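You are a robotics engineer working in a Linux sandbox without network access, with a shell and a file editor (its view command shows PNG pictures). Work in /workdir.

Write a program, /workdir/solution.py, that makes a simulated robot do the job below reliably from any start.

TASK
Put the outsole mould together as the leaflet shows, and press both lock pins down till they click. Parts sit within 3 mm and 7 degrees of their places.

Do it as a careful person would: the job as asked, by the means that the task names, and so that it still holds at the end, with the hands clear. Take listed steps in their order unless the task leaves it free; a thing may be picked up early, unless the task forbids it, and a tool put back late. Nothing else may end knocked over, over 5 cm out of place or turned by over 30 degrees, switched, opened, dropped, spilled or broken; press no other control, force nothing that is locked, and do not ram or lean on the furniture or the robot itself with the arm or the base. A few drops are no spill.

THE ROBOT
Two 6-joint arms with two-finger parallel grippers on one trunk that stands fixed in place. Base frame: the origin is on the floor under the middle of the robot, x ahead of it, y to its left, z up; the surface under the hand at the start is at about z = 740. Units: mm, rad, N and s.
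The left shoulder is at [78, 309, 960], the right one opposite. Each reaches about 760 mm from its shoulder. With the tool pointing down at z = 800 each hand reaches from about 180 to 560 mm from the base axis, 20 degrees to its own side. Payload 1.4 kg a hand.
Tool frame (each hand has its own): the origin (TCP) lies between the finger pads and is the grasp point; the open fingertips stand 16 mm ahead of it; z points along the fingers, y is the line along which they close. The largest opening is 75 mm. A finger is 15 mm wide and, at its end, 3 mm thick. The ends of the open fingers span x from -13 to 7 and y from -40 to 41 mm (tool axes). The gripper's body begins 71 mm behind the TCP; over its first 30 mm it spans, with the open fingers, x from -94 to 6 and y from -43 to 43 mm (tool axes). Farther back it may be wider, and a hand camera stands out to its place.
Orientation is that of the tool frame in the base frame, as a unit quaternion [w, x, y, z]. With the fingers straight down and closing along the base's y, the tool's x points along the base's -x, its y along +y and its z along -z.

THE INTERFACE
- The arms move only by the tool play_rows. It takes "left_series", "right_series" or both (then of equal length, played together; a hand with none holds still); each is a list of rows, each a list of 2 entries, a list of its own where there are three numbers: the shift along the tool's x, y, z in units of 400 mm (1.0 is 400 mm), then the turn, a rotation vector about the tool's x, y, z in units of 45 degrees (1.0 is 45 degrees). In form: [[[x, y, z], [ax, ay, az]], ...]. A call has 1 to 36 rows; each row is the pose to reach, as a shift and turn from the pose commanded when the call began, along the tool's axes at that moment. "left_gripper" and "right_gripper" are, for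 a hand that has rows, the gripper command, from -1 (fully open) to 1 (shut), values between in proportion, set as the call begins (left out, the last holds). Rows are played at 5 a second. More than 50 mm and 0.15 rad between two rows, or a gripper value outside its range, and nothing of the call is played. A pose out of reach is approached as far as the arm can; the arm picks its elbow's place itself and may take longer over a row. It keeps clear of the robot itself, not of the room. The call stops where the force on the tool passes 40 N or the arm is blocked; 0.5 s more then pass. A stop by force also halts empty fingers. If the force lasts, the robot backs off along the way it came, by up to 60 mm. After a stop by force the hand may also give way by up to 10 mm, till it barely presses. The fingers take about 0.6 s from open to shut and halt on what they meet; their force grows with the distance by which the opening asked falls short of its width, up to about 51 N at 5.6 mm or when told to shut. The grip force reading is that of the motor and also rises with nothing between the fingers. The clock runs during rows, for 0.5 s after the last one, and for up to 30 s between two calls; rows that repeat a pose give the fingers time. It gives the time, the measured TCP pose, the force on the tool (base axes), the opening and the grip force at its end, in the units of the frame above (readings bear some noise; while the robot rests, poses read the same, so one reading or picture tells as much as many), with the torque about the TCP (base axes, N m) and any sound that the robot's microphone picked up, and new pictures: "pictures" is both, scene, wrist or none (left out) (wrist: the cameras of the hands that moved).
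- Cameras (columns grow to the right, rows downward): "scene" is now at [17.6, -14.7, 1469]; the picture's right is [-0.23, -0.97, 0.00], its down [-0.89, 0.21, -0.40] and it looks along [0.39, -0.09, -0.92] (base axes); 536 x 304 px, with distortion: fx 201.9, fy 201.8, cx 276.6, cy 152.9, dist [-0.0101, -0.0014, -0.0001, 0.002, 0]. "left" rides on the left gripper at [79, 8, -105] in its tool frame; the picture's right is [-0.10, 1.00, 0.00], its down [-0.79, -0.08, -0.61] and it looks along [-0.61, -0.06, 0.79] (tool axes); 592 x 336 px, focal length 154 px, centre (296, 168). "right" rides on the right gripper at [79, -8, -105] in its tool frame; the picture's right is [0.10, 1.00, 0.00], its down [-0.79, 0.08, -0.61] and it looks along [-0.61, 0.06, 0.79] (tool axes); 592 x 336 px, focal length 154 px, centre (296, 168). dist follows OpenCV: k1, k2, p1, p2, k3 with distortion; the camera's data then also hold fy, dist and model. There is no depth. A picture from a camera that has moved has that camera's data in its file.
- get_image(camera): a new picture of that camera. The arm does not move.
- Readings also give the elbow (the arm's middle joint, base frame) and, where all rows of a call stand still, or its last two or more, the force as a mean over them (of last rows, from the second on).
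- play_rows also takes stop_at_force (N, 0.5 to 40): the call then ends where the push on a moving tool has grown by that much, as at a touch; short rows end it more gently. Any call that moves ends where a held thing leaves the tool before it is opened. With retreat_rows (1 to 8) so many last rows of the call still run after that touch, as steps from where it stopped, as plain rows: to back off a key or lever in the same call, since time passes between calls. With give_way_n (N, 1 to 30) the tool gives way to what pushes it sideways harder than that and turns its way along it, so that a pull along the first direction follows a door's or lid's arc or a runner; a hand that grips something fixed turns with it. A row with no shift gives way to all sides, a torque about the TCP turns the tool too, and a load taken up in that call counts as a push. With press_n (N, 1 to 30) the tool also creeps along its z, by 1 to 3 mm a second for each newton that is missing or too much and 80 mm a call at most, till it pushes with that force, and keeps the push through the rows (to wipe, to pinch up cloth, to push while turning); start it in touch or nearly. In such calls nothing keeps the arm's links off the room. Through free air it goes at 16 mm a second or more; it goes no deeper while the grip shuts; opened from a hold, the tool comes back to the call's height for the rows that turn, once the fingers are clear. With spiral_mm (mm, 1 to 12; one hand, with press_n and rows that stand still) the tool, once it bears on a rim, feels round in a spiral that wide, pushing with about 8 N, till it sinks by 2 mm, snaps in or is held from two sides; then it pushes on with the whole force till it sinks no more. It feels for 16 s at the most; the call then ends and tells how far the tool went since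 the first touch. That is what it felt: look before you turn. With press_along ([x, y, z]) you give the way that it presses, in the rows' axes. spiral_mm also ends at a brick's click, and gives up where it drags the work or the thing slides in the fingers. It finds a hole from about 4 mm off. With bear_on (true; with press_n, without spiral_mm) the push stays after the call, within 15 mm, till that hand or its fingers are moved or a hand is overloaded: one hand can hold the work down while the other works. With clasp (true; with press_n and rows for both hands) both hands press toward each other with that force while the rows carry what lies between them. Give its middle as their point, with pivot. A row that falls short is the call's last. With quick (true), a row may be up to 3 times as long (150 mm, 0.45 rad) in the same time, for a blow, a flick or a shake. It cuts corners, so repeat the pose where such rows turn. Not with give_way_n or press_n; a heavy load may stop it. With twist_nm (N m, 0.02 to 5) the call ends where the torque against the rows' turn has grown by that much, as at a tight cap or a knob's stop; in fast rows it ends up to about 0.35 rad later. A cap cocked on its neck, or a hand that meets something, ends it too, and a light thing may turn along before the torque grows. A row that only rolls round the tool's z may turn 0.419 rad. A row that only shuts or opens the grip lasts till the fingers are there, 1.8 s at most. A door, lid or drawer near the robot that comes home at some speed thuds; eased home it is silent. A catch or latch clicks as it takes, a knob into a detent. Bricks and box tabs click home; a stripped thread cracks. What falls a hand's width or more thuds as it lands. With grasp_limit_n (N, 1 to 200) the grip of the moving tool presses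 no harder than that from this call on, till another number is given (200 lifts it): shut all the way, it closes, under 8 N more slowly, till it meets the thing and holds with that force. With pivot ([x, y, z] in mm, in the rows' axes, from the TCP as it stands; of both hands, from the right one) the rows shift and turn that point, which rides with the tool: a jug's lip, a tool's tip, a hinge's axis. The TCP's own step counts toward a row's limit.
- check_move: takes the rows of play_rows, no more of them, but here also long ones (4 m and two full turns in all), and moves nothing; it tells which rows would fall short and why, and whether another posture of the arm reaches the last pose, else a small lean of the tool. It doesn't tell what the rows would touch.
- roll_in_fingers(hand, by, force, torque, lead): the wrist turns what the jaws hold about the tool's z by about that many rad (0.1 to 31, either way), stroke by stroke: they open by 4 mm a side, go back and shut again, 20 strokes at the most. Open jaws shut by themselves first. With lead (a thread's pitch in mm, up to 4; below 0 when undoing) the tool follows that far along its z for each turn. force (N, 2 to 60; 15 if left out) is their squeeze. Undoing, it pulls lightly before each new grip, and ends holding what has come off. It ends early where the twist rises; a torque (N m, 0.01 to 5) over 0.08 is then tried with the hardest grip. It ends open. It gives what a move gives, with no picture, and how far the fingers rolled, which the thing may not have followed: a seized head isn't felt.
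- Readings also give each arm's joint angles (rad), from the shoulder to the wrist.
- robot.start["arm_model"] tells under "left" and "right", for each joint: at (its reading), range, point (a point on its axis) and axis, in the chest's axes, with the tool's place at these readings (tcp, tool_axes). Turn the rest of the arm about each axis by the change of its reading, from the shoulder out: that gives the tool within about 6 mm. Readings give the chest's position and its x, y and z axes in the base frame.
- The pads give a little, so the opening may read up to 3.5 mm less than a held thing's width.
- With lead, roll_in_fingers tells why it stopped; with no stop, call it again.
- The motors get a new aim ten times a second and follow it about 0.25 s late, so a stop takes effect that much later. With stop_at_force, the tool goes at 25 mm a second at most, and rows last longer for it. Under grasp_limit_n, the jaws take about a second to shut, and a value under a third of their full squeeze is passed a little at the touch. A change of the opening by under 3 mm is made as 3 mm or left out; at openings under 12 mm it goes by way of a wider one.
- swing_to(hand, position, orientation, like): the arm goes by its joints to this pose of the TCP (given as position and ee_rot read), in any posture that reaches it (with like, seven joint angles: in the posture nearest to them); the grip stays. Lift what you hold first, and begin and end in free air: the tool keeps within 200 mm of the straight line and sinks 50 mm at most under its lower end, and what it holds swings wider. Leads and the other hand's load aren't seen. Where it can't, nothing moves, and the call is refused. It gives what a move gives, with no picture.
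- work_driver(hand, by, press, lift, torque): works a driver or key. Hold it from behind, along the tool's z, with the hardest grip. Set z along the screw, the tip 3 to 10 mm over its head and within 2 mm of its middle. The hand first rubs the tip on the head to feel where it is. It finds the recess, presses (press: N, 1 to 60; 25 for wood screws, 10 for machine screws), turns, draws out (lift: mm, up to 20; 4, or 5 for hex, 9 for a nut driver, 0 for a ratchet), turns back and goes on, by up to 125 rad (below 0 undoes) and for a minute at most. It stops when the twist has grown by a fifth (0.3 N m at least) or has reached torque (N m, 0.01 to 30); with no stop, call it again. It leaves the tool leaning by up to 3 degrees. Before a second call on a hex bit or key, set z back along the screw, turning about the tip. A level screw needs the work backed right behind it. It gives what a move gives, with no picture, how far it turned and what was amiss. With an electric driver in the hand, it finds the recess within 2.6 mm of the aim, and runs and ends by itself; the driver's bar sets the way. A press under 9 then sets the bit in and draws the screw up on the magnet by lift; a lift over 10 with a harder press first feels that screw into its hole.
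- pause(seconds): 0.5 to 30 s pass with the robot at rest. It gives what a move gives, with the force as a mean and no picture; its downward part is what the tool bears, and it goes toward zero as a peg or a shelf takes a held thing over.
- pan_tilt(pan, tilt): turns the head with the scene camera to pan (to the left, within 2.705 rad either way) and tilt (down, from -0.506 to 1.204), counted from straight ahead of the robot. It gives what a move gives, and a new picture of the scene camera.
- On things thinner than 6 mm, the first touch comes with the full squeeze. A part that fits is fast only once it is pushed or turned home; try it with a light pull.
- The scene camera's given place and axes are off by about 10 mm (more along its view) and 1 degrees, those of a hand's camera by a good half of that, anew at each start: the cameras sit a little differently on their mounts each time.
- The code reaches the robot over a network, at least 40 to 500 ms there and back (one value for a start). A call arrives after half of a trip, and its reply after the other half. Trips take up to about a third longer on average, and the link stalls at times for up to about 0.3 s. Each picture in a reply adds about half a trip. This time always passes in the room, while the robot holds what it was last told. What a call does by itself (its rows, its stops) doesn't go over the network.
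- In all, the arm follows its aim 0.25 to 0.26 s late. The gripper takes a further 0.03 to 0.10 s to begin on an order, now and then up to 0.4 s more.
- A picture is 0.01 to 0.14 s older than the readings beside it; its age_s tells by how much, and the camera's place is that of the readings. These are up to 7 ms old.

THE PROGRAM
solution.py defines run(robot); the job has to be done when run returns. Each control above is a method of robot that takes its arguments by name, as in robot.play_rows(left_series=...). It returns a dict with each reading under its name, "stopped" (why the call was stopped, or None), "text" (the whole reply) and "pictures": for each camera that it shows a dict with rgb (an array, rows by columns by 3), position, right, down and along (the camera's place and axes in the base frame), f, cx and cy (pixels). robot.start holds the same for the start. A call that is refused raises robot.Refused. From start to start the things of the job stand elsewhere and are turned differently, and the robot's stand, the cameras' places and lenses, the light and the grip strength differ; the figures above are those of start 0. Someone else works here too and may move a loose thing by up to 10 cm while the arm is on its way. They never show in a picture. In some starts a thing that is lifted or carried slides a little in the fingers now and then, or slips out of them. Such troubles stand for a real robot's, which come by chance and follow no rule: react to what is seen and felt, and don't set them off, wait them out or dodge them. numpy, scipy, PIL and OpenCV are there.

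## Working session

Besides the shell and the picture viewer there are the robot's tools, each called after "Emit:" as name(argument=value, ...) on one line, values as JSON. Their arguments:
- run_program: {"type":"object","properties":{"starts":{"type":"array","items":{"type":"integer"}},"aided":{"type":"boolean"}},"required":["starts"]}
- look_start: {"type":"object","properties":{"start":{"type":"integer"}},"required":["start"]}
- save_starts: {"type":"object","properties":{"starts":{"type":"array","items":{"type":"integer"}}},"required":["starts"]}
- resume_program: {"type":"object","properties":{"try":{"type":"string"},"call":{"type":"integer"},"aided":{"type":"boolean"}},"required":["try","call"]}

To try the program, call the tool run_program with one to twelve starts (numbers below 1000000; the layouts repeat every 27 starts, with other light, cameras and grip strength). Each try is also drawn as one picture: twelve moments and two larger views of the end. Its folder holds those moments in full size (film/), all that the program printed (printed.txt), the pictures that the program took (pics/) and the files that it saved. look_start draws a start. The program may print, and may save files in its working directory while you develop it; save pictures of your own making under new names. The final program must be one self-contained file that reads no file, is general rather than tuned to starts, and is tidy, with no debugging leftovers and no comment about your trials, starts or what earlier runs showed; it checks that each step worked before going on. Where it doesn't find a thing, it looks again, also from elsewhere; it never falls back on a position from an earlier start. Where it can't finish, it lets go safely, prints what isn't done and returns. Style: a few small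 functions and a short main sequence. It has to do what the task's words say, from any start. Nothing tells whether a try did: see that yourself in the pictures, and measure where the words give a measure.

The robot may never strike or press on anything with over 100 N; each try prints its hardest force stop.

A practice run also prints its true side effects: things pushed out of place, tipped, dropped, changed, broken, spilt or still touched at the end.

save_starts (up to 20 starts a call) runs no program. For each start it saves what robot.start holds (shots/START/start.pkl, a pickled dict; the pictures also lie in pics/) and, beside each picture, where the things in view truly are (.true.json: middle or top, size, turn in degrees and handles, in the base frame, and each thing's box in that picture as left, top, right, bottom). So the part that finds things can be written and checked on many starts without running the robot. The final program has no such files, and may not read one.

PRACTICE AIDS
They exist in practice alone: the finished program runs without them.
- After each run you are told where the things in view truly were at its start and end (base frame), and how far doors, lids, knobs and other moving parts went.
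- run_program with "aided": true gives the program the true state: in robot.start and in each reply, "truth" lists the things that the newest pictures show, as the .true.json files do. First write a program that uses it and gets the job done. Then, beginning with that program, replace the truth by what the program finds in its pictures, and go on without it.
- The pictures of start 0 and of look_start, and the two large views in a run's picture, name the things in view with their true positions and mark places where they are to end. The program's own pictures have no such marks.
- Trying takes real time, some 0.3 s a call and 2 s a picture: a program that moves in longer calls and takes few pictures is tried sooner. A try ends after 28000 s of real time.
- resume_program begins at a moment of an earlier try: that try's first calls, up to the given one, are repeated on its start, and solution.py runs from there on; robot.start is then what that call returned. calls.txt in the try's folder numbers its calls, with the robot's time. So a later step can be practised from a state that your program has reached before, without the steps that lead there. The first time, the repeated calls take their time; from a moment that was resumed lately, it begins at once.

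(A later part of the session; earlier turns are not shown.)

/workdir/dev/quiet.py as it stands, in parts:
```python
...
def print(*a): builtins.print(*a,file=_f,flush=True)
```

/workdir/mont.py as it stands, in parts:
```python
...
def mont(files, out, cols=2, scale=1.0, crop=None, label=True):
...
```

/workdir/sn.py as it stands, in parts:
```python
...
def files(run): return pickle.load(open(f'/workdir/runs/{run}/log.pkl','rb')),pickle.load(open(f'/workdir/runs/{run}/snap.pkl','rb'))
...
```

```bash
cd /workdir && cat src/70_plan.py src/80_skills.py dev/hook.py
```

```text
# ---------------------------------------------------------------- choosing a grip

FINGER_CORNERS = np.array([(7, 0, 16), (-8, 0, 16), (-12.8, 0, 13), (-42.6, 0, -34)])
HANDLES = {'heel': (0, 1), 'lid': (1,)}
Grips = collections.namedtuple('Grips', 'tools widths costs')
Hold = collections.namedtuple('Hold', 'cost arm grip width start goal')


def closing_lines(prism):
    """Middle, heading, width and cost of the lines along which the fingers meet two opposite faces."""
    loops = [prism.outline] + [hole for hole in prism.holes if np.ptp(hole) > 30]
    starts, ends = np.vstack(loops), np.vstack([np.roll(loop, -1, 0) for loop in loops])
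    moments = cv2.moments(np.float32(prism.outline))
    centre = np.array([moments['m10'], moments['m01']]) / moments['m00']
    for yaw, offset in itertools.product(np.arange(0, 180, 5) * DEG, (0, -4, 4, -10, 10, -18, 18, -26, 26)):
        ahead, across = rot_z(yaw)[:2, :2].T
        before, after = (starts - centre) @ ahead - offset, (ends - centre) @ ahead - offset
        k = (before > 0) != (after > 0)
        points = starts[k] + (ends - starts)[k] * (before[k] / (before - after)[k])[:, None]
        slants = np.arcsin(np.abs(unit((ends - starts)[k]) @ across)) / DEG
        order = np.argsort(points @ across)
        for first, second in {(0, 1), (len(order) - 2, len(order) - 1), (0, len(order) - 1)} if k.any() else ():
            pair = order[[first, second]]
            middle, width = points[pair].mean(0), norm(np.diff(points[pair], axis=0))
            if slants[pair].max() < 16 and width < 64:
                yield middle, yaw, width, np.square(slants[pair] / 10).sum() + norm(middle - centre) / 15


@functools.lru_cache(maxsize=None)
def grips(name):
    """All the ways to hold a part, as poses of the tool in its frame."""
    found = []
    for prism in [SHAPES[name][k] for k in HANDLES.get(name, (0,))]:
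        lines = [((0, 0), 0, 2 * prism.outline[0, 0], 0)] if name in ROUND else closing_lines(prism)
        overlaps = [overlap for overlap in (6.5, 8.3, 10.5, 14, 18) if overlap < prism.top - prism.bottom - 1.5][-3:]
        for (middle, yaw, width, cost), pitch in itertools.product(lines, np.arange(-45, 56, 5) * DEG):
            for turn, overlap in itertools.product((0,) if name in ROUND else (0, math.pi), overlaps):
                axes = hand_axes(yaw + turn, pitch)
                corners = FINGER_CORNERS @ axes.T
                place = np.r_[middle - (axes @ (-1, 0, 16 - overlap / 2))[:2], prism.top - overlap - corners[:, 2].min()]
                found.append((pose(place, axes), width, cost + 15 / overlap))
        if name in ROUND:
            for pitch, pad in itertools.product(np.arange(40, 141, 5) * DEG, ((1, 0, 13), (-4, 0, 12), (-1, 0, 9.5))):
                for axes in (hand_axes(0, pitch), hand_axes(0, -pitch)):
                    place = UP * max((prism.bottom + prism.top) / 2, prism.top - 12) - axes @ pad
                    found.append((pose(place, axes), lines[0][2], 2 + pad[2] / 5))
    return Grips(*(np.array(column) for column in zip(*found)))


class Site:
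    """What it costs each arm to hold a thing at one place with each grip and each turn of a round part.

    Collisions are looked for only when a way is about to be chosen.
    """

    def __init__(self, cell, thing, where, rise, slack):
        self.arms, self.grips, self.rise, self.slack = cell.arms, grips(thing.name), rise, slack
        self.stand_in, self.others = Thing(thing.name, where), cell.standing(but=thing)
        spins = np.arange(0, 360, 15) * DEG if thing.name in ROUND else [0]
        self.poses = np.array([where @ pose(axes=rot_z(spin)) for spin in spins])
        self.tools = self.poses @ self.grips.tools[:, None]
        pitch = np.arctan2(-self.tools[..., 2, 0], -self.tools[..., 2, 2]) / DEG
        usable = (np.abs(self.tools[..., 2, 1]) < 0.15) & (np.abs(pitch - 5) < 62)
        self.costs = np.full((len(self.arms), *usable.shape), np.inf)
        self.checked = set()
        for costs, arm in zip(self.costs, self.arms):
            strain = np.maximum(arm.strain(self.tools[usable]), arm.strain(raised(self.tools[usable], rise + 10)))
            costs[usable] = strain + (pitch[usable] / 30) ** 2

    def best_pose(self, arm, grip):
        return self.poses[self.costs[arm, grip].argmin()]

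    def is_free(self, arm, grip):
        spin = self.costs[arm, grip].argmin()
        if (grip, spin) not in self.checked:
            self.checked.add((grip, spin))
            self.stand_in.pose = self.poses[spin]
            tools = [raised(self.tools[grip, spin], height) for height in (0, 10, 20, 35)]
            if hand_clearance(tools, {self.grips.widths[grip] + self.slack}, self.others + [self.stand_in]) < 0:
                self.costs[:, grip, spin] = np.inf
        return self.costs[arm, grip, spin] < np.inf


def hold_costs(start, goal):
    return start.costs.min(2) + goal.costs.min(2) + start.grips.costs


def best_hold(start, goal):
    """The best arm and grip that serve at both sites, or None."""
    while True:
        costs = hold_costs(start, goal)
        arm, grip = np.unravel_index(costs.argmin(), costs.shape)
        if costs[arm, grip] == np.inf:
            return None
        if start.is_free(arm, grip) and goal.is_free(arm, grip):
            return Hold(costs[arm, grip], start.arms[arm], start.grips.tools[grip], start.grips.widths[grip],
                        start.best_pose(arm, grip), goal.best_pose(arm, grip))


def best_stopover(start, stopovers, goal):
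    """The cost of going by the best of these sites, and the hold for the first leg."""
    def bound(site):
        return hold_costs(start, site).min() + hold_costs(site, goal).min()

    best = (np.inf, None)
    for site in sorted(stopovers, key=bound):
        if bound(site) < best[0] - 0.5:
            second = best_hold(site, goal)
            first = second and best_hold(start, site)
            if first and first.cost + second.cost < best[0]:
                best = (first.cost + second.cost, first)
    return best


def free_spots(cell, thing):
    """Poses in which the thing could be put down on the table with room round it."""
    rest = rests(thing.name)[-1 if thing.name in ('guide pin', 'vent', 'bush') else 0]
    turns = [0] if thing.name in ROUND and rest[2, 2] > 0.5 else np.arange(0, 360, 30) * DEG
    for x, y, turn in itertools.product(range(-280, 281, 70), (-220, -165, -110, -40), turns):
        where = pose((x, y, 0), rot_z(turn)) @ rest
        corners = moved(where, thing.corners)
        if corners[:, 1].min() > -255 and clearance(corners * (1, 1, 0) + 20 * UP, np.array(19), cell.standing(thing)) > 0:
            yield where


# ---------------------------------------------------------------- picking and fitting

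SLIP = np.array([0.7, 0.1, 0.7, 0.2 * DEG, 1 * DEG, 0.2 * DEG])


class Fitter(Cell):
    """Picks parts up and fits them."""

    def home_in(self, arm, target, tolerance, tries=3):
        """Moves and looks until the tool stands this near to the pose that target gives."""
        for _ in range(tries):
            arm.glide(target())
            self.look(arm)
            if norm(twist_between(arm.tool(), target())[:2]) < tolerance:
                break

    def pick(self, thing, hold):
        arm, thing.pose = hold.arm, hold.start

        def tool(height):
            return raised(thing.pose @ hold.grip, height)

        self.travel(arm, tool(35), hold.width + 12)
        self.look(arm)
        self.home_in(arm, lambda: tool(18), 1.5)
        self.home_in(arm, lambda: tool(0), 1.5, 2)
        arm.grip(0)
        if abs(arm.width - hold.width) > 5:
            raise Trouble(f'the {thing.name} is not between the fingers')
        self.hand_over(thing, arm)
        off = thing.pose @ hold.grip
        thing.pose = pose((0, off[1, 3] * -1, 0)) @ thing.pose
        self.doubt(thing, np.array([1, 0.7, 0.5, 1 * DEG, 1 * DEG, 3 * DEG]))
        self.look(arm)
        arm.glide(raised(arm.tool(), 30))
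        self.doubt(thing, SLIP)
        self.look(arm)

    def insert(self, arm, goal, seat):
        thing = arm.load

        def height():
            return thing.where()[2, 3] - goal[2, 3]

        ahead = np.array([0, 1.0, 0]) if thing.name not in ROUND + ('arch',) else unit(-(goal @ inverse(thing.pose))[:3, 0] * (1, 1, 0))
        for attempt in range(3):
            way = -seat.sign * ahead
            across, lean = np.cross(UP, way), min(14 * DEG, 1.75 / seat.half)
            pivot = goal[:3, 3] + seat.sign * seat.half * way + UP * seat.entry

            def tool(along, up, lean=0, apart=0):
                tilt = pose(pivot, rotation(across * seat.sign * lean)) @ pose(-pivot)
                return pose(way * along + UP * up + (seat.apart * apart, 0, 0)) @ tilt @ raised(goal, seat.entry) @ inverse(thing.pose)

            back = -min(seat.half, 4)
            if not attempt:
                self.travel(arm, tool(back, 14, lean, 2.5))
                self.doubt(thing, SLIP)
                self.look(arm)
            else:
                arm.glide(raised(arm.tool(), 8))
            arm.settle_aim()
            self.home_in(arm, lambda: tool(back, 3, lean, 2.5), 1)
            arm.urge([tool(back, 2, lean, -3), tool(back, -4, lean, -3)])
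            for along in (2, 7, 12):
                arm.urge([tool(along, -5, lean, -3)])
            self.look(arm)
            arm.urge([tool(8, -7, 0, -2)])
            arm.urge([tool(0, -9)])
            if height() < seat.entry - 2.5:
                arm.urge([tool(0, -seat.entry - 6)], 3)
                if height() > 1.5:
                    for x, y in ((0, 10), (0, -10), (10, 0), (-10, 0), (0, 0)):
                        arm.urge([pose((x, y, 0)) @ tool(0, height() - seat.entry - 7)], 3)
                arm.settle_aim()
                self.look(arm)
                break
            arm.settle_aim()

    def release(self, arm):
        thing = arm.load
        self.hand_over(thing, None)
        arm.grip(arm.width + 8)
        self.doubt(thing, np.array([1, 1, 1.5, 1 * DEG, 1 * DEG, 1 * DEG]))
        arm.glide(raised(arm.tool(), 30))
        arm.settle_aim()
        self.look(arm)


# ======== development harness
import builtins, pickle, sys, time, traceback
np.set_printoptions(precision=2, suppress=True, linewidth=200)
_out = open('out.txt', 'w')
LOG = []
import re
def dbg(*a): builtins.print(f'[{len(LOG)}]', re.sub(r'(?<=[\[ ]) +','',' '.join(map(str,a))), file=_out, flush=True)
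class Tap:
    def __init__(s, robot): s._r = robot; s.start = robot.start; s.Refused = robot.Refused; s.last = robot.start
    def __getattr__(s, name):
        f = getattr(s._r, name)
        def call(**kw):
            try: o = f(**kw)
            except s.Refused as e:
                LOG.append((name, kw, {'refused': str(e)})); dbg('REFUSED', name, e); raise
            LOG.append((name, kw, o)); s.last = o
            if o.get('stopped'): dbg('STOPPED', o['stopped'][:150])
            return o
        return call
NAMES={'heel tread plate':'heel','arch tread plate':'arch','ball tread plate':'ball','toe tread plate':'toe','size stamp':'stamp','heel filler':'filler','mould frame':'frame','mould lid':'lid','guide pin':'guide pin','air vent':'vent','pouring bush':'bush','lock pin':'lock pin'}
TAP=[]
def all_truth():
    for o in [TAP[0].start]+[l[2] for l in LOG]:
        t=o.get('truth') or []
        yield from (t['things'] if isinstance(t,dict) else t)
def base_centre():
    for t in all_truth():
        if t['name']=='pouring bush': return np.array([t['centre'][0]+107,t['centre'][1]-323,740])
def truth_of(thing):
    B=base_centre(); m=moved(thing.where(),thing.middle)
    if B is None: return ''
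    c=[(rot_z(90*DEG)@(t['centre']-B),t) for t in all_truth() if NAMES.get(t['name'])==thing.name]
    if thing.name in('guide pin','vent','lock pin') and c:
        k=min(norm(p-m) for p,t in c); c=[x for x in c if norm(x[0]-m)<k+4]
    if not c: return ''
    p,t=c[-1]; return f"true err {np.round(m-p,1)} yaw {t['yaw']+90:.0f} tilt {t['tilt']}"
def show(thing):
    w=thing.where(); return f"{thing.name} {np.round(w[:3,3],1)} yaw {heading(w)/DEG:.1f} up {np.round(w[:2,2]/DEG,1)} {truth_of(thing)}"
def drawview(world,view,things,scale=2,gain=1.2):
    im=cv2.resize(np.clip(view.rgb[...,::-1]*gain,0,255).astype(np.uint8),None,fx=scale,fy=scale,interpolation=cv2.INTER_CUBIC)
    for t in things:
        rows,tones=world.visible_edges(view,t)
        if t.name=='leaflet':
            for x,y in view.pixels(moved(t.pose,t.corners[len(t.corners)//2:])): cv2.circle(im,(int(x*scale),int(y*scale)),1,(255,0,0),-1)
        if not len(rows): continue
        px=view.pixels(rows[:,0]); r,n,o,c,s=world.measure(view,t,world.covariance,0)
        for (x,y),oo,cc in zip(px,o,c):
            cv2.circle(im,(int(((x+.5)*scale-.5)*16),int(((y+.5)*scale-.5)*16)),12,(0,255,0) if cc>.3 and abs(oo)<1 else (0,0,255),-1,cv2.LINE_AA,4)
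    return im
def wrap(cls,name):
    def deco(f):
        old=getattr(cls,name); setattr(cls,name,lambda s,*a,**k:f(old,s,*a,**k))
    return deco
@wrap(Cell,'look')
def _(old,s,arm,*a,**k):
    T=arm.tool(); v=old(s,arm,*a,**k); e=twist_between(T,arm.tool())
    dbg('look',arm.name[0],np.round(arm.tool()[:3,3]),'inn',np.round(e[:3],1),' '.join(f'{t.name[:3]}{g*100:.0f}' for t,g in v.shares.items() if g>=0),'|',rel(arm) if arm.load else '')
    cv2.imwrite(f'o{len(LOG):04d}.jpg',drawview(s,v,s.things)); return v
@wrap(Cell,'recognise')
def _(old,s,view,names,spot,radius,*x):
    o2=s.observe; R=[]
    def obs(v,th,*a,**k): g=o2(v,th,*a,**k); R.append(f'{th[0].name}@{heading(th[0].pose)/DEG:.0f}:{g[0]:.2f}'); return g
    s.observe=obs
    try: t=old(s,view,names,spot,radius,*x)
    finally: del s.observe
    dbg('  recognise',np.round(spot),R[:-1] if t else R,'->',t and show(t)); return t
SNAP={}
@wrap(Cell,'picture')
def _(old,s,arm):
    v=old(s,arm)
    SNAP[len(LOG)]=dict(arm=arm.name,cov=np.float32(s.covariance),things=[(t.name,t.pose.copy(),t.holder and t.holder.name) for t in s.things],
        arms={a.name:dict(errors={k:e.copy() for k,e in a.errors.items()},angles=a.angles,direction=a.direction,width=a.width,table_hue=a.table_hue,table_light=getattr(a,'table_light',None)) for a in s.arms})
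    return v
_init=Trouble.__init__
def _tinit(s,*a): _init(s,*a); dbg('TROUBLE',*a)
Trouble.__init__=_tinit
def rel(arm):
    t=arm.load
    return f"{t.name} {np.round(t.where()[:3,3],1)} up {np.round(t.where()[:2,2]/DEG,1)} yaw {heading(t.where())/DEG:.1f}" if t else f"T {np.round(arm.tool()[:3,3],1)}"
def force(arm): return np.round(rot_z(90*DEG)@TAP[0].last[arm.name+'_wrist_force'],1)
@wrap(Arm,'glide')
def _(old,s,tool,*a,**k):
    r=old(s,tool,*a,**k); e=twist_between(tool,s.tool()); dbg('  glide err',np.round(e[:3],1),np.round(e[3:]/DEG,1),'F',force(s),rel(s)); return r
@wrap(Arm,'grip')
def _(old,s,w,**k):
    T=s.tool(); r=old(s,w,**k); dbg('  grip',round(w,1),'moved',np.round(s.tool()[:3,3]-T[:3,3],1),'w',s.width,rel(s),'leads',np.int32(s.leads.ravel()*1000)); return r
CHUNK=[0]
@wrap(Arm,'urge')
def _(old,s,point,steps,*a,**k):
    if CHUNK[0]:
        def play(aims,**kk):
            del s.play
            for i in range(0,len(aims),CHUNK[0]):
                r=s.play(aims[i:i+CHUNK[0]],**kk); dbg('     .',i+CHUNK[0],'F',force(s),rel(s))
            return r
        s.play=play
    r=old(s,point,steps,*a,**k); e=twist_between(steps[-1][0],s.tool()); dbg('  urge  lag',np.round(e[:3],1),np.round(e[3:]/DEG,1),'F',force(s),rel(s)); return r
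KIN=[]
@wrap(Arm,'read')
def _(old,s,r):
    old(s,r); KIN.append((len(LOG),s.name,getattr(s,'aim',s.angles).copy(),s.angles.copy(),np.r_[r[s.name+'_wrist_force'],r[s.name+'_torque']],r.get(s.name+'_mean force'),r['t']))
def pitch_of(T): return round(math.atan2(-T[2,0],-T[2,2])/DEG)
def desc(h): return '-' if not h else f'{h.arm.name[0]} c{h.cost:.1f} w{h.width:.0f} p{pitch_of(h.start@h.grip)}/{pitch_of(h.goal@h.grip)} y{heading(-h.start@h.grip)/DEG:.0f}/{heading(-h.goal@h.grip)/DEG:.0f}'
def run(robot):
    tap = Tap(robot)
    TAP.append(tap)
    try: main(tap)
    except Exception:
        dbg(traceback.format_exc()); builtins.print(traceback.format_exc()[-300:])
    finally: pickle.dump((dict(robot.start), LOG), open('log.pkl', 'wb')); pickle.dump(SNAP,open('snap.pkl','wb')); pickle.dump(KIN,open('kin.pkl','wb'))
```

```bash
cd /workdir && cat dev/e5.py dev/e6.py dev/e7.py && cat ed.py sn.py core.py mont.py t12.py; ls runs | tail -30
```

```text
Seat=collections.namedtuple('Seat','name place entry half sign apart')
F=POCKET_FLOOR
GOALS=[Seat('stamp',(STAMP_X,0,F-7),7,5.6,1,0),Seat('arch',(np.mean(PLATE_X['arch']),0,F),14,6.8,-1,0),Seat('heel',(np.mean(PLATE_X['heel']),0,F),4.7,22,1,-1),
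 Seat('ball',(np.mean(PLATE_X['ball']),0,F),4.7,28,1,1),Seat('toe',(np.mean(PLATE_X['toe']),0,F),4.7,28,1,1),Seat('filler',(-52.6,0,F+14),10,3.2,-1,0),
 Seat('guide pin',(GUIDE_X,0,8),20,4.9,1,0),Seat('guide pin',(-GUIDE_X,0,8),20,4.9,1,0),Seat('frame',(0,0,28),35,5.6,-1,0),Seat('lid',(0,0,50),13,5.6,-1,0)]
def main(robot):
    c=Fitter(robot); c.park(c.arms[1]); views=c.find_mould(c.arms[0]); c.find_leaflet(views); c.find_mould(c.arms[1])
    c.missing=[n for n in c.missing if n!='lock pin']; c.survey(); done=[]
    for seat in GOALS[:3]:
        t=[x for x in c.named(seat.name) if x not in done][0]; done.append(t)
        h=best_hold(Site(c,t,t.pose,20,12),Site(c,t,pose(seat.place),seat.entry,6)); dbg('=====',seat.name,desc(h),show(t))
        if not h: continue
        c.pick(t,h); c.insert(h.arm,h.goal,seat); c.release(h.arm); dbg('placed',show(t))
def main(robot):
    c=Fitter(robot); c.park(c.arms[1]); a=c.arms[0]; c.find_mould(a)
    def rep(tag,P,r=None):
        e=twist_between(P,a.tool()); r=r or TAP[0].last
        dbg('R',tag,'pos',np.round(e[:3],1),'rot',np.round(e[3:]/DEG,1),'dq',np.round((a.angles-a.aim)*1000),'F',np.round(rot_z(90*DEG)@r.get('right_mean force',r['right_wrist_force']),1),'M',r['right_torque'])
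    def go(P,d,tag):
        aims=[a.solve(nudged(P,np.r_[d,0,0,0]))]; 
        try: a.play(aims*4)
        except Trouble: pass
        rep(f'{tag} {d}',P)
    import types
    def play(self,aims,width=None,**o):
        start=inverse(chain(self.aim)[0]); steps=[start@chain(x)[0] for x in aims]
        r=robot.play_rows(right_series=[[list(s[:3,3]/400),list(rotation_vector(s[:3,:3])/(45*DEG))] for s in steps]); self.aim=np.array(aims[-1]); self.read(r); return r
    for pitch in (20,45):
        # lateral stiffness against the base's toe end and its front
        P=pose((156,0,32),hand_axes(90*DEG,pitch*DEG)); c.travel(a,raised(P,40),0); c.look(a); a.glide(P); a.play=types.MethodType(play,a)
        for d in (0,-5,-10,-20,-30,-40,-20,0): go(P,(d,0,0),'side')
        del a.play
        P=pose((120,-85,28),hand_axes(90*DEG,pitch*DEG)); c.travel(a,raised(P,40),0); c.look(a); a.glide(P); a.play=types.MethodType(play,a)
        for d in (0,10,20,30,40,50,30,0): go(P,(0,d,0),'front')
        del a.play
        P=pose((110,-35,46),hand_axes(110*DEG,pitch*DEG)); c.travel(a,raised(P,20),0); a.settle_aim(); c.look(a); a.glide(P); a.play=types.MethodType(play,a)
        for d in ((0,0,-10),(5,0,-10),(10,0,-10),(20,0,-10),(0,0,-10),(-10,0,-10),(-20,0,-10),(0,0,-10),(0,10,-10),(0,20,-10),(0,0,-10),(0,-10,-10),(0,0,-10),(0,0,-20),(0,0,-35),(0,0,-10),(0,0,5)): go(P,d,'slide')
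        del a.play
        for f,o in ((8,{}),(3,{}),(3,{'spiral_mm':4}),(20,{})):
            a.glide(raised(P,5)); a.settle_aim(); a.glide(P); t0=TAP[0].last['t']
            r=robot.play_rows(right_series=[[[0,0,0],[0,0,0]]]*20,press_n=f,press_along=list(-a.tool()[2,:3]),**o); a.read(r); rep(f"press {f} {o} {r['t']-t0:.1f}s",P)
            a.read(robot.play_rows(right_series=[[[0,0,0],[0,0,0]]]*4)); rep('after',P); a.settle_aim()
        a.glide(raised(P,20)); a.settle_aim()
def trial(c,arm,goal,entry,half,way,lean,N,aside,back=4,drag=1.0):
    thing=arm.load; across=np.cross(UP,way); pivot=goal[:3,3]+half*way+UP*entry
    def tool(along,up,lean=0,side=0):
        return pose(way*along+UP*up+across*side)@pose(pivot,rotation(across*lean))@pose(-pivot)@raised(goal,entry)@inverse(thing.pose)
    arm.glide(tool(-back,8,lean,aside),15); arm.settle_aim(); c.look(arm)
    for _ in range(6):
        arm.glide(tool(-back,2.5,lean,aside)); e=twist_between(tool(-back,2.5,lean,aside),arm.tool())
        if norm(e[:2])<0.7: break
    tip=thing.pose[:3,3]; down=-UP*N
    if back:
        arm.urge(tip,[(tool(-back,-1,lean,aside),0*down,3),(tool(-back,-1,lean,aside),down,2),(tool(3,-2,lean,aside),down+way*N*drag,10)])
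        h1=thing.where()[:3,3]-goal[:3,3]-UP*entry
        arm.urge(tip,[(arm.tool(),down+way*N*drag,1),(tool(0,-3,0,aside),down+way*N*drag*.4,5),(tool(0,-5,0,aside),down,3)])
    else:
        arm.urge(tip,[(tool(0,-1,0,aside),0*down,3),(tool(0,-2,0,aside),down,5)]); h1=e[:3]+across*aside
    h=thing.where()[:3,3]-goal[:3,3]-UP*entry
    dbg('TRIAL',thing.name,'way',np.round(way[:2],1),'lean',round(lean/DEG),'N',N,'aside',round(aside+e[:3]@across,1),'mid',np.round([h1@way,h1@across,h1[2]],1),'end',np.round([h@way,h@across,h[2]],1),'IN' if h[2]<-2.7 else 'out')
    arm.settle_aim(); arm.glide(raised(arm.tool(),8-h[2]))
def main(robot):
    c=Fitter(robot); c.park(c.arms[1]); views=c.find_mould(c.arms[0]); c.find_leaflet(views); c.find_mould(c.arms[1])
    c.missing=[n for n in c.missing if n!='lock pin']; c.survey()
    for name,p,entry,half in (('stamp',(STAMP_X,0,15.5),7.5,5.6),('guide pin',(-GUIDE_X,0,8),20,4.9)):
        t=c.named(name)[-1]; h=best_hold(Site(c,t,t.pose,20,12),Site(c,t,pose(p),entry,6)); dbg('=====',name,desc(h),show(t)); arm=h.arm
        c.pick(t,h); c.travel(arm,raised(h.goal@inverse(t.pose),entry+15)); c.look(arm)
        out=unit((h.goal[:3,3]-arm.root()[:3,3])*(1,1,0)); side=np.cross(UP,out)
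        for way in (out,side):
            for a in (0,1,-1,1.7,-1.7,2.5): trial(c,arm,h.goal,entry,half,way,0,5,a,0)
        for way in (out,-out,side):
            for lean in (0,12*DEG):
                for a in (1.3,-2.2): trial(c,arm,h.goal,entry,half,way,lean,3.5,a)
        for _ in range(4):
            trial(c,arm,h.goal,entry,half,side,12*DEG,3.5,0)
        c.travel(arm,raised(h.start@inverse(t.pose),25)); 
        if name=='stamp': arm.glide(pose((0,0,0.5))@h.start@inverse(t.pose)); c.release(arm)
def sub(p,*pairs):
    p='/workdir/'+p; s=open(p).read()
    for a,b in zip(pairs[::2],pairs[1::2]):
        assert a in s,(p,a); s=s.replace(a,b)
    open(p,'w').write(s)
def between(p,a,b,new):
    p='/workdir/'+p; s=open(p).read(); i=s.index(a); j=s.index(b,i) if b else len(s); open(p,'w').write(s[:i]+new+s[j:])
from core import *
import core,functools
class Fake:
    Refused=Exception
    def __init__(s,st): s.start=st
@functools.lru_cache(2)
def files(run): return pickle.load(open(f'/workdir/runs/{run}/log.pkl','rb')),pickle.load(open(f'/workdir/runs/{run}/snap.pkl','rb'))
def load(run,n):
    (st,L),S=files(run); S=S[n]; c=[x for x in (globals().get('Fitter'),globals().get('Cell')) if x][0](Fake(st)); A={a.name:a for a in c.arms}
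    for t in list(c.things): c.remove(t)
    for name,where,h in S['things']:
        t=c.add(name,where.copy(),np.zeros(6)); t.holder=A.get(h)
        if h: A[h].load=t
    c.base=c.things[0]; c.covariance=np.float64(S['cov'])
    for h,d in S['arms'].items():
        A[h].__dict__.update({k:({kk:vv.copy() for kk,vv in v.items()} if k=='errors' else v) for k,v in d.items()}); A[h].aim=A[h].angles
    a=A[S['arm']]; c.arm=a
    return c,a,View(a,L[n-1][2]['pictures'][a.name])
def ortho(v,M,z,w,h,res):
    u,t=np.meshgrid((np.arange(int(w*res))+.5)/res-w/2,-((np.arange(int(h*res))+.5)/res-h/2))
    P=moved(M,np.stack([u,t,np.full_like(u,z)],-1)); return np.clip(sampled(v.rgb,v.pixels(P))[...,::-1]*150/np.exp(v.arm.table_light),0,255).astype(np.uint8)
def crop(c,v,point,things,half=45,scale=6):
    im=drawview(c,v,things,scale); x,y=np.int32(v.pixels(np.array(point,float))*scale); im=np.pad(im,((half*scale,)*2,(half*scale,)*2,(0,0)))
    return im[y:y+2*half*scale,x:x+2*half*scale]
import glob,pickle,sys,time
for f in sorted(glob.glob('/workdir/src/*.py')): exec(compile(open(f).read(),f,'exec'))
from mont import mont
np.set_printoptions(precision=2,suppress=True,linewidth=190)
def drawview(world,view,things,scale=2,gain=1.3,meas=False):
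    im=cv2.resize(np.clip(view.rgb[...,::-1]*gain,0,255).astype(np.uint8),None,fx=scale,fy=scale,interpolation=cv2.INTER_CUBIC)
    for t in things:
        rows,tones=world.visible_edges(view,t) if t else world.finger_edges(view)
        if not len(rows): continue
        px=view.pixels(rows[:,0]); r,n,o,c,s=world.measure(view,t,world.covariance,0)
        for (x,y),oo,cc in zip(px,o,c):
            cv2.circle(im,(int(((x+.5)*scale-.5)*16),int(((y+.5)*scale-.5)*16)),12,(0,255,0) if cc>.3 and abs(oo)<1 else (0,0,255),-1,cv2.LINE_AA,4)
    return im
def robot2world(B): return pose((0,0,-740),rot_z(90*DEG))@pose((-B[0],-B[1]-12,0))
import sys, cv2, numpy as np
def mont(files, out, cols=2, scale=1.0, crop=None, label=True):
    ims=[]
    for f in files:
        im=cv2.imread(f) if isinstance(f,str) else f
        if crop: im=im[crop[1]:crop[3],crop[0]:crop[2]]
        im=cv2.resize(im,None,fx=scale,fy=scale,interpolation=cv2.INTER_CUBIC)
        if label and isinstance(f,str): cv2.putText(im,f[-34:],(3,12),0,0.45,(0,255,255),1)
        ims.append(im)
    h=max(i.shape[0] for i in ims); w=max(i.shape[1] for i in ims)
    rows=(len(ims)+cols-1)//cols
    M=np.zeros((rows*h,cols*w,3),np.uint8)
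    for k,i in enumerate(ims):
        M[k//cols*h:k//cols*h+i.shape[0],k%cols*w:k%cols*w+i.shape[1]]=i
    cv2.imwrite(out,M)
if __name__=='__main__':
    out=sys.argv[1]; cols=int(sys.argv[2]); scale=float(sys.argv[3]); a=sys.argv[4:]
    crop=None
    if ',' in a[0]: crop=[int(x) for x in a[0].split(',')]; a=a[1:]
    mont(a,out,cols,scale,crop)
from sn import *
import json
GOALS=[('stamp',(STAMP_X,0,17),7)]+[(n,(np.mean(PLATE_X[n]),0,24),14) for n in('arch','heel','ball','toe')]+[('filler',(-52.6,0,38),10),('guide pin',(GUIDE_X,0,8),20),('guide pin',(-GUIDE_X,0,8),20),('frame',(0,0,28),36),('lid',(0,0,50),14),('vent',(VENT_X[1],0,51),7),('vent',(VENT_X[0],0,51),7),('bush',(BUSH_X,0,51),7),('lock pin',(LOCK_X,0,13),45),('lock pin',(-LOCK_X,0,13),45)]
def pitch(T): return round(math.atan2(-T[2,0],-T[2,2])/DEG)
def desc(h): return '-' if not h else f'{h.arm.name[0]} c{h.cost:.1f} w{h.width:.0f} p{pitch(h.start@h.grip)}/{pitch(h.goal@h.grip)} y{heading(-h.start@h.grip)/DEG:.0f}/{heading(-h.goal@h.grip)/DEG:.0f}'
if __name__=='__main__':
  for n in 'stamp arch heel ball toe filler frame lid vent bush'.split()+['lock pin','guide pin']: print(n,len(grips(n).costs),end='; ')
  for run in sys.argv[1:]:
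    c,a,v=load(run,max(files(run)[1])); c.look(a,v); 
    c.missing=[n for ns in LOOSE.values() for n in ns]
    for t in c.things:
        if t.name in c.missing: c.missing.remove(t.name)
    c.follow_blobs(v); done=[]; print('\n',run)
    for name,p,rise in GOALS:
        t=[x for x in c.named(name) if x not in done]
        if not t: continue
        t=t[0]; done.append(t); t0=time.time(); G=pose(p)
        s,g=Site(c,t,t.pose,20,12),Site(c,t,G,rise,6); h=best_hold(s,g); t1=time.time(); r=''
        if not h or h.cost>9:
            sp=[pose((-p[0] if name=='guide pin' else VENT_X[0],0,p[2]))] if name in('guide pin','vent') else list(free_spots(c,t))
            cost,f=best_stopover(s,[Site(c,t,w,10,12) for w in sp],g); r=f'relay {len(sp)} {cost:.1f} {desc(f)} {f and np.round(f.goal[:2,3])}'
            if f: r+=' then '+desc(best_hold(Site(c,t,f.goal,20,12),g))
        print(name,desc(h),r,f'{t1-t0:.1f}s {time.time()-t1:.1f}s'); t.pose=G
002_start1
003_start7
004_start7
006_start7
007_start3
007_start7
008_start3
009_start7
010_start0
010_start10
010_start13
010_start2
010_start3
010_start8
011_start8
012_start8
013_start0
013_start12
013_start18
013_start3
014_start0
014_start9
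015_start0
015_start13
015_start9
016_start13
017_start13
018_start12
019_start13
020_start13
```

View /workdir/start0/pics/000_scene.png

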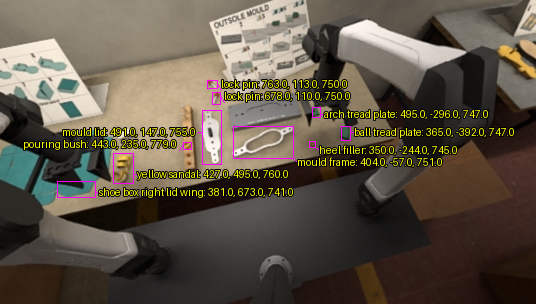

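```bash
cd /workdir && ls v | tail -50; ls runs/019_start13 | head -20; ls runs/019_start13/film; sed -n '/=====/,$p' runs/019_start13/out.txt | cut -c1-220 | head -120
```

```text
a.png
b.png
base_ortho.npy
basefit.pkl
c.png
cal1.pkl
cal2.pkl
fingdata.pkl
calls.txt
film
film.png
kin.pkl
log.pkl
o0025.jpg
o0027.jpg
o0029.jpg
o0032.jpg
o0034.jpg
o0036.jpg
o0038.jpg
o0040.jpg
o0042.jpg
o0044.jpg
o0046.jpg
o0048.jpg
o0050.jpg
o0052.jpg
o0054.jpg
00_0s.png
01_20s.png
02_36s.png
03_55s.png
04_80s.png
05_97s.png
06_122s.png
07_145s.png
08_176s.png
09_208s.png
10_246s.png
11_274s.png
[38] ===== stamp r c3.5 w11 p20/20 y90/135 stamp [435.2 -27.3 -0. ] yaw 0.3 up [-0. -0.] true err [0.2 2.7 0.5] yaw 33 tilt 0
[40] look r [437. -31. 65.] inn [-0.2 -0. 0.9] bas90 arc72 fil77 bal83 sta86 | 
[41]  glide err [0.4 -2.1 -1.5] [-0.2 0.1 -0.3] F [0.2 -0.7 2.1] T [435.5 -34.1 44.4]
[42] look r [436. -35. 44.] inn [0.4 -0.5 -0.1] bas90 arc76 fil78 bal81 toe58 sta74 | 
[43]  glide err [0.9 -3.3 -1.3] [-0.6 0. -0.4] F [0.2 -3.7 0. ] T [436. -35.3 44.6]
[44] look r [436. -36. 44.] inn [0.1 -0.4 -0.1] bas90 arc69 fil78 bal89 toe100 sta93 | 
[45]  glide err [-0.3 -0.6 -2. ] [-0. 0.2 -0.1] F [-0.2 -2.5 0.7] T [434.9 -32.6 43.9]
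[46] look r [435. -32. 44.] inn [-0.3 0.5 0.4] bas90 arc71 fil76 bal86 toe95 sta85 | 
[47]  glide err [-0.5 -2. -1.7] [-0.1 -0. -0.1] F [0.1 0.2 1.4] T [434.7 -34. 26.2]
[48] look r [435. -34. 26.] inn [-0.2 -0.3 -0.2] bas91 arc70 fil77 bal87 toe94 sta75 | 
[49]  glide err [-0.2 -1.7 -1.1] [-0.4 0.1 0. ] F [-1.1 -5.2 1.1] T [435. -33.7 26.8]
[50] look r [434. -34. 27.] inn [-0.5 0. 0.1] bas91 arc72 fil74 bal87 toe87 sta82 | 
[51]  grip 0 moved [-0.1 0. -0. ] w 10.7 T [434.4 -33.7 26.9] leads [-4 -14 -7 -5 -3 -7 2 11 4 4 7 0]
[52] look r [434. -34. 27.] inn [-0. 0.1 0.1] bas91 arc72 fil71 bal88 hee100 sta76 | stamp [433.9 -26.9 0.2] up [-0. -0.1] yaw 93.1
[53]  glide err [-0.5 0.2 -0.2] [-0. 0.2 0.3] F [-0.8 -0.1 -2.7] stamp [433.3 -26.7 30. ] up [0.2 -0.1] yaw 93.4
[54] look r [434. -33. 57.] inn [-0.1 -0.1 0. ] bas89 arc69 fil79 bal84 sta93 | stamp [433.2 -26.5 30. ] up [0.1 -0.2] yaw 93.5
[56] look r [-1. -7. 59.] inn [0.3 -0.2 -1.3] bas81 lid53 rac68 fra74 sta94 | stamp [-9.8 2.4 35. ] up [9.2 -9.7] yaw 135.1
[58]  glide err [0.5 -0.6 0.8] [-0.1 -0.3 0.3] F [1.4 -1.3 0.7] stamp [-12.9 2. 28.4] up [9.5 -9.7] yaw 135.4
[59] look r [-3. -7. 53.] inn [0.2 0.2 -0.1] bas81 lid96 rac65 fra74 sta93 | stamp [-12.7 2.3 28.1] up [9.6 -10. ] yaw 135.3
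[60]  urge lag [-1.2 1.1 2. ] [0.4 0.3 0.2] F [-0.6 0.9 2.9] stamp [-14.8 4. 22.7] up [10.1 -10.2] yaw 135.3
[61]  urge lag [-4. 4.3 3.2] [0.8 0.6 0.2] F [-3.7 2.9 -0.5] stamp [-13.6 3.1 23.1] up [10.4 -10.6] yaw 135.2
[62]  urge lag [-4.8 6.8 2.9] [1.2 0.7 -0.1] F [-3.7 3.7 -1.1] stamp [-10.9 2.2 22.9] up [10.4 -11. ] yaw 135.0
[63]  urge lag [-4.8 6.7 4.2] [1.2 0.8 -0.1] F [-4.9 3.7 -1.3] stamp [-7.4 -1.4 24.2] up [10.5 -11.1] yaw 135.0
[64] look r [2. -12. 48.] inn [-0.6 -0.4 -0.2] bas81 lid83 rac67 fra72 sta85 | stamp [-8.1 -1.7 24. ] up [10.6 -11.3] yaw 135.1
[65]  urge lag [-0.2 1.5 6.5] [0.3 0.2 -0. ] F [5.7 -5.4 1.4] stamp [-5.5 -4. 22.9] up [0.2 -0.3] yaw 135.0
[66]  urge lag [0.7 -0.4 0.7] [0.1 -0.1 0.1] F [6.1 -5.6 0.6] stamp [-10.1 -0.3 15. ] up [-0.1 -0.1] yaw 135.1
[67]  urge lag [-0.2 0.6 4.4] [0.3 0. 0.1] F [3. -3.3 2.9] stamp [-11.1 0.7 14.8] up [0. -0.3] yaw 135.1
[69] look r [-6. -4. 43.] inn [-0.3 0.7 0.6] bas88 lid46 rac76 fra76 | stamp [-11. 1.5 15.7] up [0.1 -0.6] yaw 135.1
[70]  grip 18.7 moved [-0.6 0.3 0.6] w 18.7 T [-6.4 -3.3 43.5] leads [-3 -14 -6 -12 -4 -7 2 10 5 3 5 3]
[71]  glide err [0.7 -0.9 -1.8] [-0.2 -0. 0. ] F [0.2 -0.7 -2. ] T [-5.7 -4.2 71.7]
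[73] look r [-5. -5. 71.] inn [0.2 -0.3 -0.4] bas88 lid47 rac78 fra85 sta94 | 
[73] placed stamp [-10.4 1.3 14.3] yaw 135.2 up [0.6 -0.6] true err [-2.2 3.1 -1.2] yaw 75 tilt 0
[73] ===== arch r c7.2 w37 p20/20 y-146/90 arch [214.4 23.9 -0. ] yaw 123.8 up [-0.3 0.1] true err [-1.8 3.1 -0. ] yaw 125 tilt 0
[75] look r [214. 30. 60.] inn [-0.4 0.5 1.4] bas90 arc94 fra86 fil93 bal93 | 
[76]  glide err [-0.3 2.7 2.1] [0.7 0.3 0. ] F [0.6 -0.6 1.1] T [216.8 28.4 41.1]
[77] look r [217. 28. 41.] inn [0.3 -0.7 -0.4] bas84 arc95 fra100 fil84 bal98 | 
[78]  glide err [0.6 -0.3 0.4] [-0.1 -0. -0.1] F [1. -1.8 0.1] T [217.7 25.3 39.4]
[79] look r [218. 26. 39.] inn [-0.2 0.8 -0. ] bas85 arc89 fra100 fil86 bal96 | 
[80]  glide err [0.6 0.7 -1. ] [0.2 0.2 -0.1] F [1. -3.6 1.9] T [217.7 26.3 20. ]
[81] look r [218. 26. 20.] inn [0.1 -0.3 0.1] bas82 arc85 fil80 bal96 | 
[82]  grip 0 moved [0.2 -0.8 -1.2] w 36.1 T [218. 25.2 18.9] leads [-3 -14 -9 -5 -4 -7 3 13 5 5 6 3]
[83] look r [218. 26. 19.] inn [-0.1 0.4 0.5] bas88 arc93 fil79 bal96 | arch [214.5 24.1 0.3] up [-1.1 -0.4] yaw 123.5
[84]  glide err [-0.1 -1.1 -2.7] [-0.5 -0. 0. ] F [-0.2 -1.5 -2.1] arch [214.4 22.8 27.6] up [-1.2 0.1] yaw 123.5
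[85] look r [218. 25. 47.] inn [0.1 0.4 -0.1] bas91 arc92 fra100 fil81 bal95 | arch [214.7 23.6 27.8] up [-1.2 -0.3] yaw 123.2
[87] look r [-10. -16. 64.] inn [0.8 -1.3 -1.9] bas77 rac76 arc68 fra56 | arch [-9. -8.2 46.7] up [-0.8 -13.1] yaw -0.2
[89]  glide err [-1. -1.7 0.7] [-0.2 0.1 -0. ] F [-3.5 2.6 0.3] arch [-12. -5.9 42.6] up [0.2 -13.7] yaw -0.0
[90] look r [-13. -15. 59.] inn [0.2 -0.8 -1.1] bas75 rac75 arc70 fra58 | arch [-11.6 -7. 41.6] up [-0.1 -13.6] yaw -0.2
[91]  glide err [-1.3 -2.4 -0.6] [-0.2 -0.2 0.4] F [-2. 0. -0.9] arch [-12.3 -6.6 41.3] up [0. -13.6] yaw 0.4
[92] look r [-13. -14. 58.] inn [0.5 0.6 0.1] bas75 rac77 arc70 fra60 | arch [-11.7 -6.2 41.4] up [-0.1 -13.6] yaw 0.1
[93]  glide err [-0. -1.1 -0.5] [-0.3 -0.3 -0. ] F [-1. 0.3 0.1] arch [-10.9 -5.4 41.4] up [-0.2 -13.6] yaw -0.0
[94] look r [-11. -12. 59.] inn [0.3 0.4 0.1] bas74 rac75 arc71 fra59 | arch [-10.5 -5.1 41.6] up [-0.4 -13.6] yaw -0.2
[95]  urge lag [-0.7 0.1 0.9] [0.1 0.3 0.4] F [-1.1 0. 1.6] arch [-11.8 -4.1 35.9] up [0.5 -14. ] yaw 0.4
[96]  urge lag [1.7 -1.2 -1.1] [-0.3 -0.2 0.4] F [3.3 -3.9 0.3] arch [-9.3 0.5 32.8] up [0.1 -13.6] yaw 0.4
[97]  urge lag [1.3 -4.4 -2.1] [-0.8 -0.6 0.6] F [4.6 -5.3 -0.3] arch [-9.7 2.2 31.7] up [-0.3 -13.1] yaw 0.7
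[98]  urge lag [1.2 -8.2 -1.7] [-1.5 -0.8 1. ] F [4.4 -6.9 0.8] arch [-9.8 3.1 32.1] up [-0.4 -12.4] yaw 1.1
[99] look r [-10. -5. 48.] inn [0.3 -0.9 -0.8] bas76 rac76 arc66 fra64 | arch [-9.4 2. 31.3] up [-0.6 -12.3] yaw 0.9
[100]  urge lag [1.7 -6.4 -2.1] [-1.3 -0.4 0.6] F [5.9 -8.2 0.3] arch [-9.3 1.2 28.2] up [-0.4 1.3] yaw 0.6
[101]  urge lag [1.8 0.8 -0.1] [-0.7 0.1 0.3] F [-4.5 4.8 0.5] arch [-9.2 0.6 28.2] up [0.1 0.7] yaw 0.3
[102]  urge lag [1.4 0.7 9.9] [0.1 -0.2 0.1] F [-4.2 3.8 7.1] arch [-9.5 0.7 27.2] up [-0.2 -0.1] yaw 0.1
[103]  urge lag [0.4 -8.1 8.1] [-0.9 -1. 0.7] F [6.1 -7.9 3.2] arch [-10.3 1.6 28.3] up [-1. 0.9] yaw 0.7
[104]  urge lag [0.9 10.3 6.7] [1.6 0.3 -0.3] F [-4.7 5.6 1.3] arch [-10.2 0.8 28.1] up [0.3 -1.6] yaw -0.2
[105]  urge lag [-8.1 0.3 6.5] [0.7 1. 0.8] F [-2.4 0.5 1.1] arch [-9.5 0.5 27.6] up [1. -0.7] yaw 0.8
[106]  urge lag [9.4 0.3 6.9] [-0.6 -1.4 -0. ] F [8.5 -6.4 2.8] arch [-11.1 0. 27.5] up [-1.4 0.6] yaw 0.0
[107]  urge lag [0.1 -0. 7.1] [0.5 -0.2 0.2] F [-5.1 4.3 2. ] arch [-10.8 0.1 27.6] up [-0.2 -0.5] yaw 0.2
[109] look r [-11. -2. 46.] inn [-0.3 1.2 0.8] bas84 lid2 rac74 arc62 fra62 sta17 | arch [-10.4 1. 28.3] up [-0.4 -0.6] yaw -0.1
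[110]  grip 44.0 moved [0. 0. 0.] w 44.0 T [-11.4 -2. 46.3] leads [-5 -18 -8 -14 -6 -7 1 11 9 3 5 1]
[111]  glide err [-0.2 0.1 -0.2] [0.1 0. 0.1] F [-0.9 1.8 -1.5] T [-11.6 -1.9 76. ]
[113] look r [-11. -2. 75.] inn [-0. 0.2 0.2] bas92 lid62 rac78 arc66 fra77 sta76 | 
[113] placed arch [-10.5 0.6 24.8] yaw 0.4 up [-0.6 2.4] true err [-1.6 4.3 1.7] yaw 1 tilt 0
[113] ===== heel r c9.6 w5 p35/35 y158/80 heel [329. 155.7 0. ] yaw 77.9 up [0. 0.] true err [-0.2 4.8 0. ] yaw 81 tilt 0
[115] look r [338. 154. 67.] inn [0.8 -0.2 -1. ] bas79 fra78 fil83 bal72 hee92 toe72 | 
[116]  glide err [1.1 0.5 2.3] [0.6 -0. -0. ] F [-0.6 -1.4 0.4] T [337.1 153.2 53.2]
[117] look r [338. 154. 53.] inn [0.6 0.4 -0.4] bas67 fra82 fil82 bal68 hee92 toe72 | 
[118]  glide err [1. -1.3 -1.2] [-0.1 0.1 -0.1] F [-0.9 -8.6 1. ] T [337. 151.4 49.7]
[119] look r [336. 151. 50.] inn [-0.5 -0.4 0.3] bas84 fra85 fil83 bal69 hee93 toe62 | 
[120]  glide err [0.6 -0.5 -0.9] [0.2 0. 0.1] F [-0.2 -5.4 0.4] T [336.6 152.2 50. ]
[121] look r [337. 152. 50.] inn [0.2 0.2 -0.1] bas82 fra86 fil82 bal68 hee92 toe68 | 
[122]  glide err [0.8 -2.8 0. ] [-0.8 0.1 -0.1] F [0.3 -0.8 1.5] T [336.8 150. 32.9]
[123] look r [337. 150. 33.] inn [0. 0.3 0.1] bas79 fra75 fil82 bal67 hee85 toe69 | 
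[124]  glide err [0.7 -1.9 0.7] [-0.5 -0. -0.2] F [0.6 -2.9 3. ] T [336.7 151. 33.6]
[125] look r [337. 150. 33.] inn [0.1 -0.5 -0.4] bas77 fra78 fil83 bal66 hee83 toe69 | 
[126]  grip 0 moved [0.1 2. -0.7] w 3.9 T [336.9 152.5 32.5] leads [-5 -17 -17 -14 -6 -6 3 20 6 11 5 1]
[127] look r [337. 153. 33.] inn [-0.2 0.6 0.7] bas78 fra75 fil83 bal66 hee74 toe68 | heel [328. 156.5 1.2] up [-0.2 0.1] yaw 81.1
[128]  glide err [-0.2 -1.7 0.4] [-0. -0. 0.2] F [-0.1 -2.1 -1.7] heel [327.8 154.7 31.6] up [-0.2 0.2] yaw 81.3
[129] look r [336. 151. 63.] inn [-0.3 -0.8 -0.5] bas75 fra80 fil82 bal70 hee79 toe65 | heel [327.2 153.8 31.1] up [-0.4 0.9] yaw 81.4
[131] look r [-58. -11. 70.] inn [-1.1 -0.4 -0.7] bas87 rac72 arc61 fra100 hee66 sta68 | heel [-55.9 1.7 38.4] up [-0.1 -4.1] yaw 0.3
[133]  glide err [-0.7 -1.2 -3.4] [-0.2 0.2 0.2] F [-0.7 1.6 1.5] heel [-55.9 2.6 29.3] up [0.2 -4.4] yaw 0.2
[134] look r [-59. -10. 61.] inn [-0.4 -0.5 0.1] bas80 rac73 arc52 fra74 hee71 sta51 | heel [-56.3 2.3 29.2] up [0.2 -4.5] yaw 0.4
[135]  glide err [2.7 -3.5 -3.7] [-0.7 -0.9 0. ] F [6.1 -5.1 -0.4] heel [-51.9 0.1 29. ] up [-0.9 -3.8] yaw 0.0
[136] look r [-55. -12. 61.] inn [-0.4 -0. 0.1] bas83 rac75 arc56 fra40 hee72 sta37 | heel [-52.3 0.1 29. ] up [-0.8 -3.8] yaw 0.1
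[137]  glide err [-0.1 -1.6 -2.5] [-0.3 -0.2 0.1] F [-3. 1.3 -1.6] heel [-55.2 2.2 30.2] up [-0.2 -4.3] yaw 0.1
[138] look r [-58. -10. 62.] inn [0.1 0.6 -0.1] bas81 rac73 arc59 fra85 hee70 sta51 | heel [-55. 2.9 30.1] up [-0.2 -4.2] yaw 0.1
[139]  urge lag [-1.5 0.3 0. ] [-0. 0. -0.1] F [1.6 -2.1 1.7] heel [-51.1 4.2 25.8] up [0. -4.5] yaw -0.1
[140]  urge lag [-0.6 5.3 1.9] [0.5 0.7 -0.2] F [-5.8 4.4 -1.3] heel [-50.5 3.5 26.8] up [0.6 -5.1] yaw -0.2
[141]  urge lag [-1.7 5.7 0.9] [0.5 0.7 -0.4] F [-3.2 3.5 -2. ] heel [-51.6 -1.1 25.7] up [0.6 -5. ] yaw -0.4
[142]  urge lag [-1.9 9.7 1.3] [1.2 1. -0.6] F [-5.9 5.5 -2.1] heel [-52. -1.7 26.3] up [1. -5.8] yaw -0.6
[143] look r [-54. -15. 58.] inn [-0.2 0.4 0.3] bas82 rac73 arc58 fra37 bal29 hee61 sta10 | heel [-52.2 -1.2 26.7] up [1.1 -5.9] yaw -0.4
[144]  urge lag [-2.8 4.5 4.9] [1.4 0.6 -0.3] F [1.4 1. -1.1] heel [-53.7 -2.7 26.1] up [0.6 -1.4] yaw -0.3
[145]  urge lag [-0.9 -1.1 4.9] [0.1 -0.2 0.3] F [5.4 -4.6 1.3] heel [-53.4 -1. 24. ] up [-0.2 -0.1] yaw 0.3
[146]  urge lag [-1. -0.9 6.2] [0.1 -0.1 0.3] F [4. -3.1 3.9] heel [-53.6 -0.9 23.5] up [-0.1 -0.1] yaw 0.3
[148] look r [-56. -12. 57.] inn [-0. -0. 0.3] bas81 rac75 arc44 fra39 hee58 sta39 | heel [-53.5 -0.8 24.1] up [-0.1 -0.2] yaw 0.5
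[149]  grip 11.9 moved [-0.4 0.3 -0.1] w 11.8 T [-56.4 -11.2 56.5] leads [-6 -15 -21 -9 -9 -5 2 17 -1 9 5 0]
[150]  glide err [-1. 0.6 1.6] [-0. 0.1 0.1] F [0.8 -0.6 -2.6] T [-57.5 -10.6 88.1]
[152] look r [-58. -10. 88.] inn [0.1 0. -0.5] bas85 lid64 rac77 arc58 hee63 sta69 | 
[152] placed heel [-53.6 -0.8 23.5] yaw 0.8 up [0.2 -0.2] true err [-2.6 2.4 0.5] yaw 1 tilt 0
```

```bash
cd /workdir && ls pics | head; python3 - <<'E'
from sn import *
(st,L),S=files('019_start13')
print(sorted(S)[:20])
import cv2
ims=[cv2.imread(f'runs/019_start13/o{n:04d}.jpg') for n in (73,113,152,148)]
mont(ims,'v/a.png',2,0.8)
E
```

```text
[4, 6, 8, 10, 12, 15, 17, 19, 21, 23, 25, 27, 29, 32, 34, 36, 38, 40, 42, 44]
```

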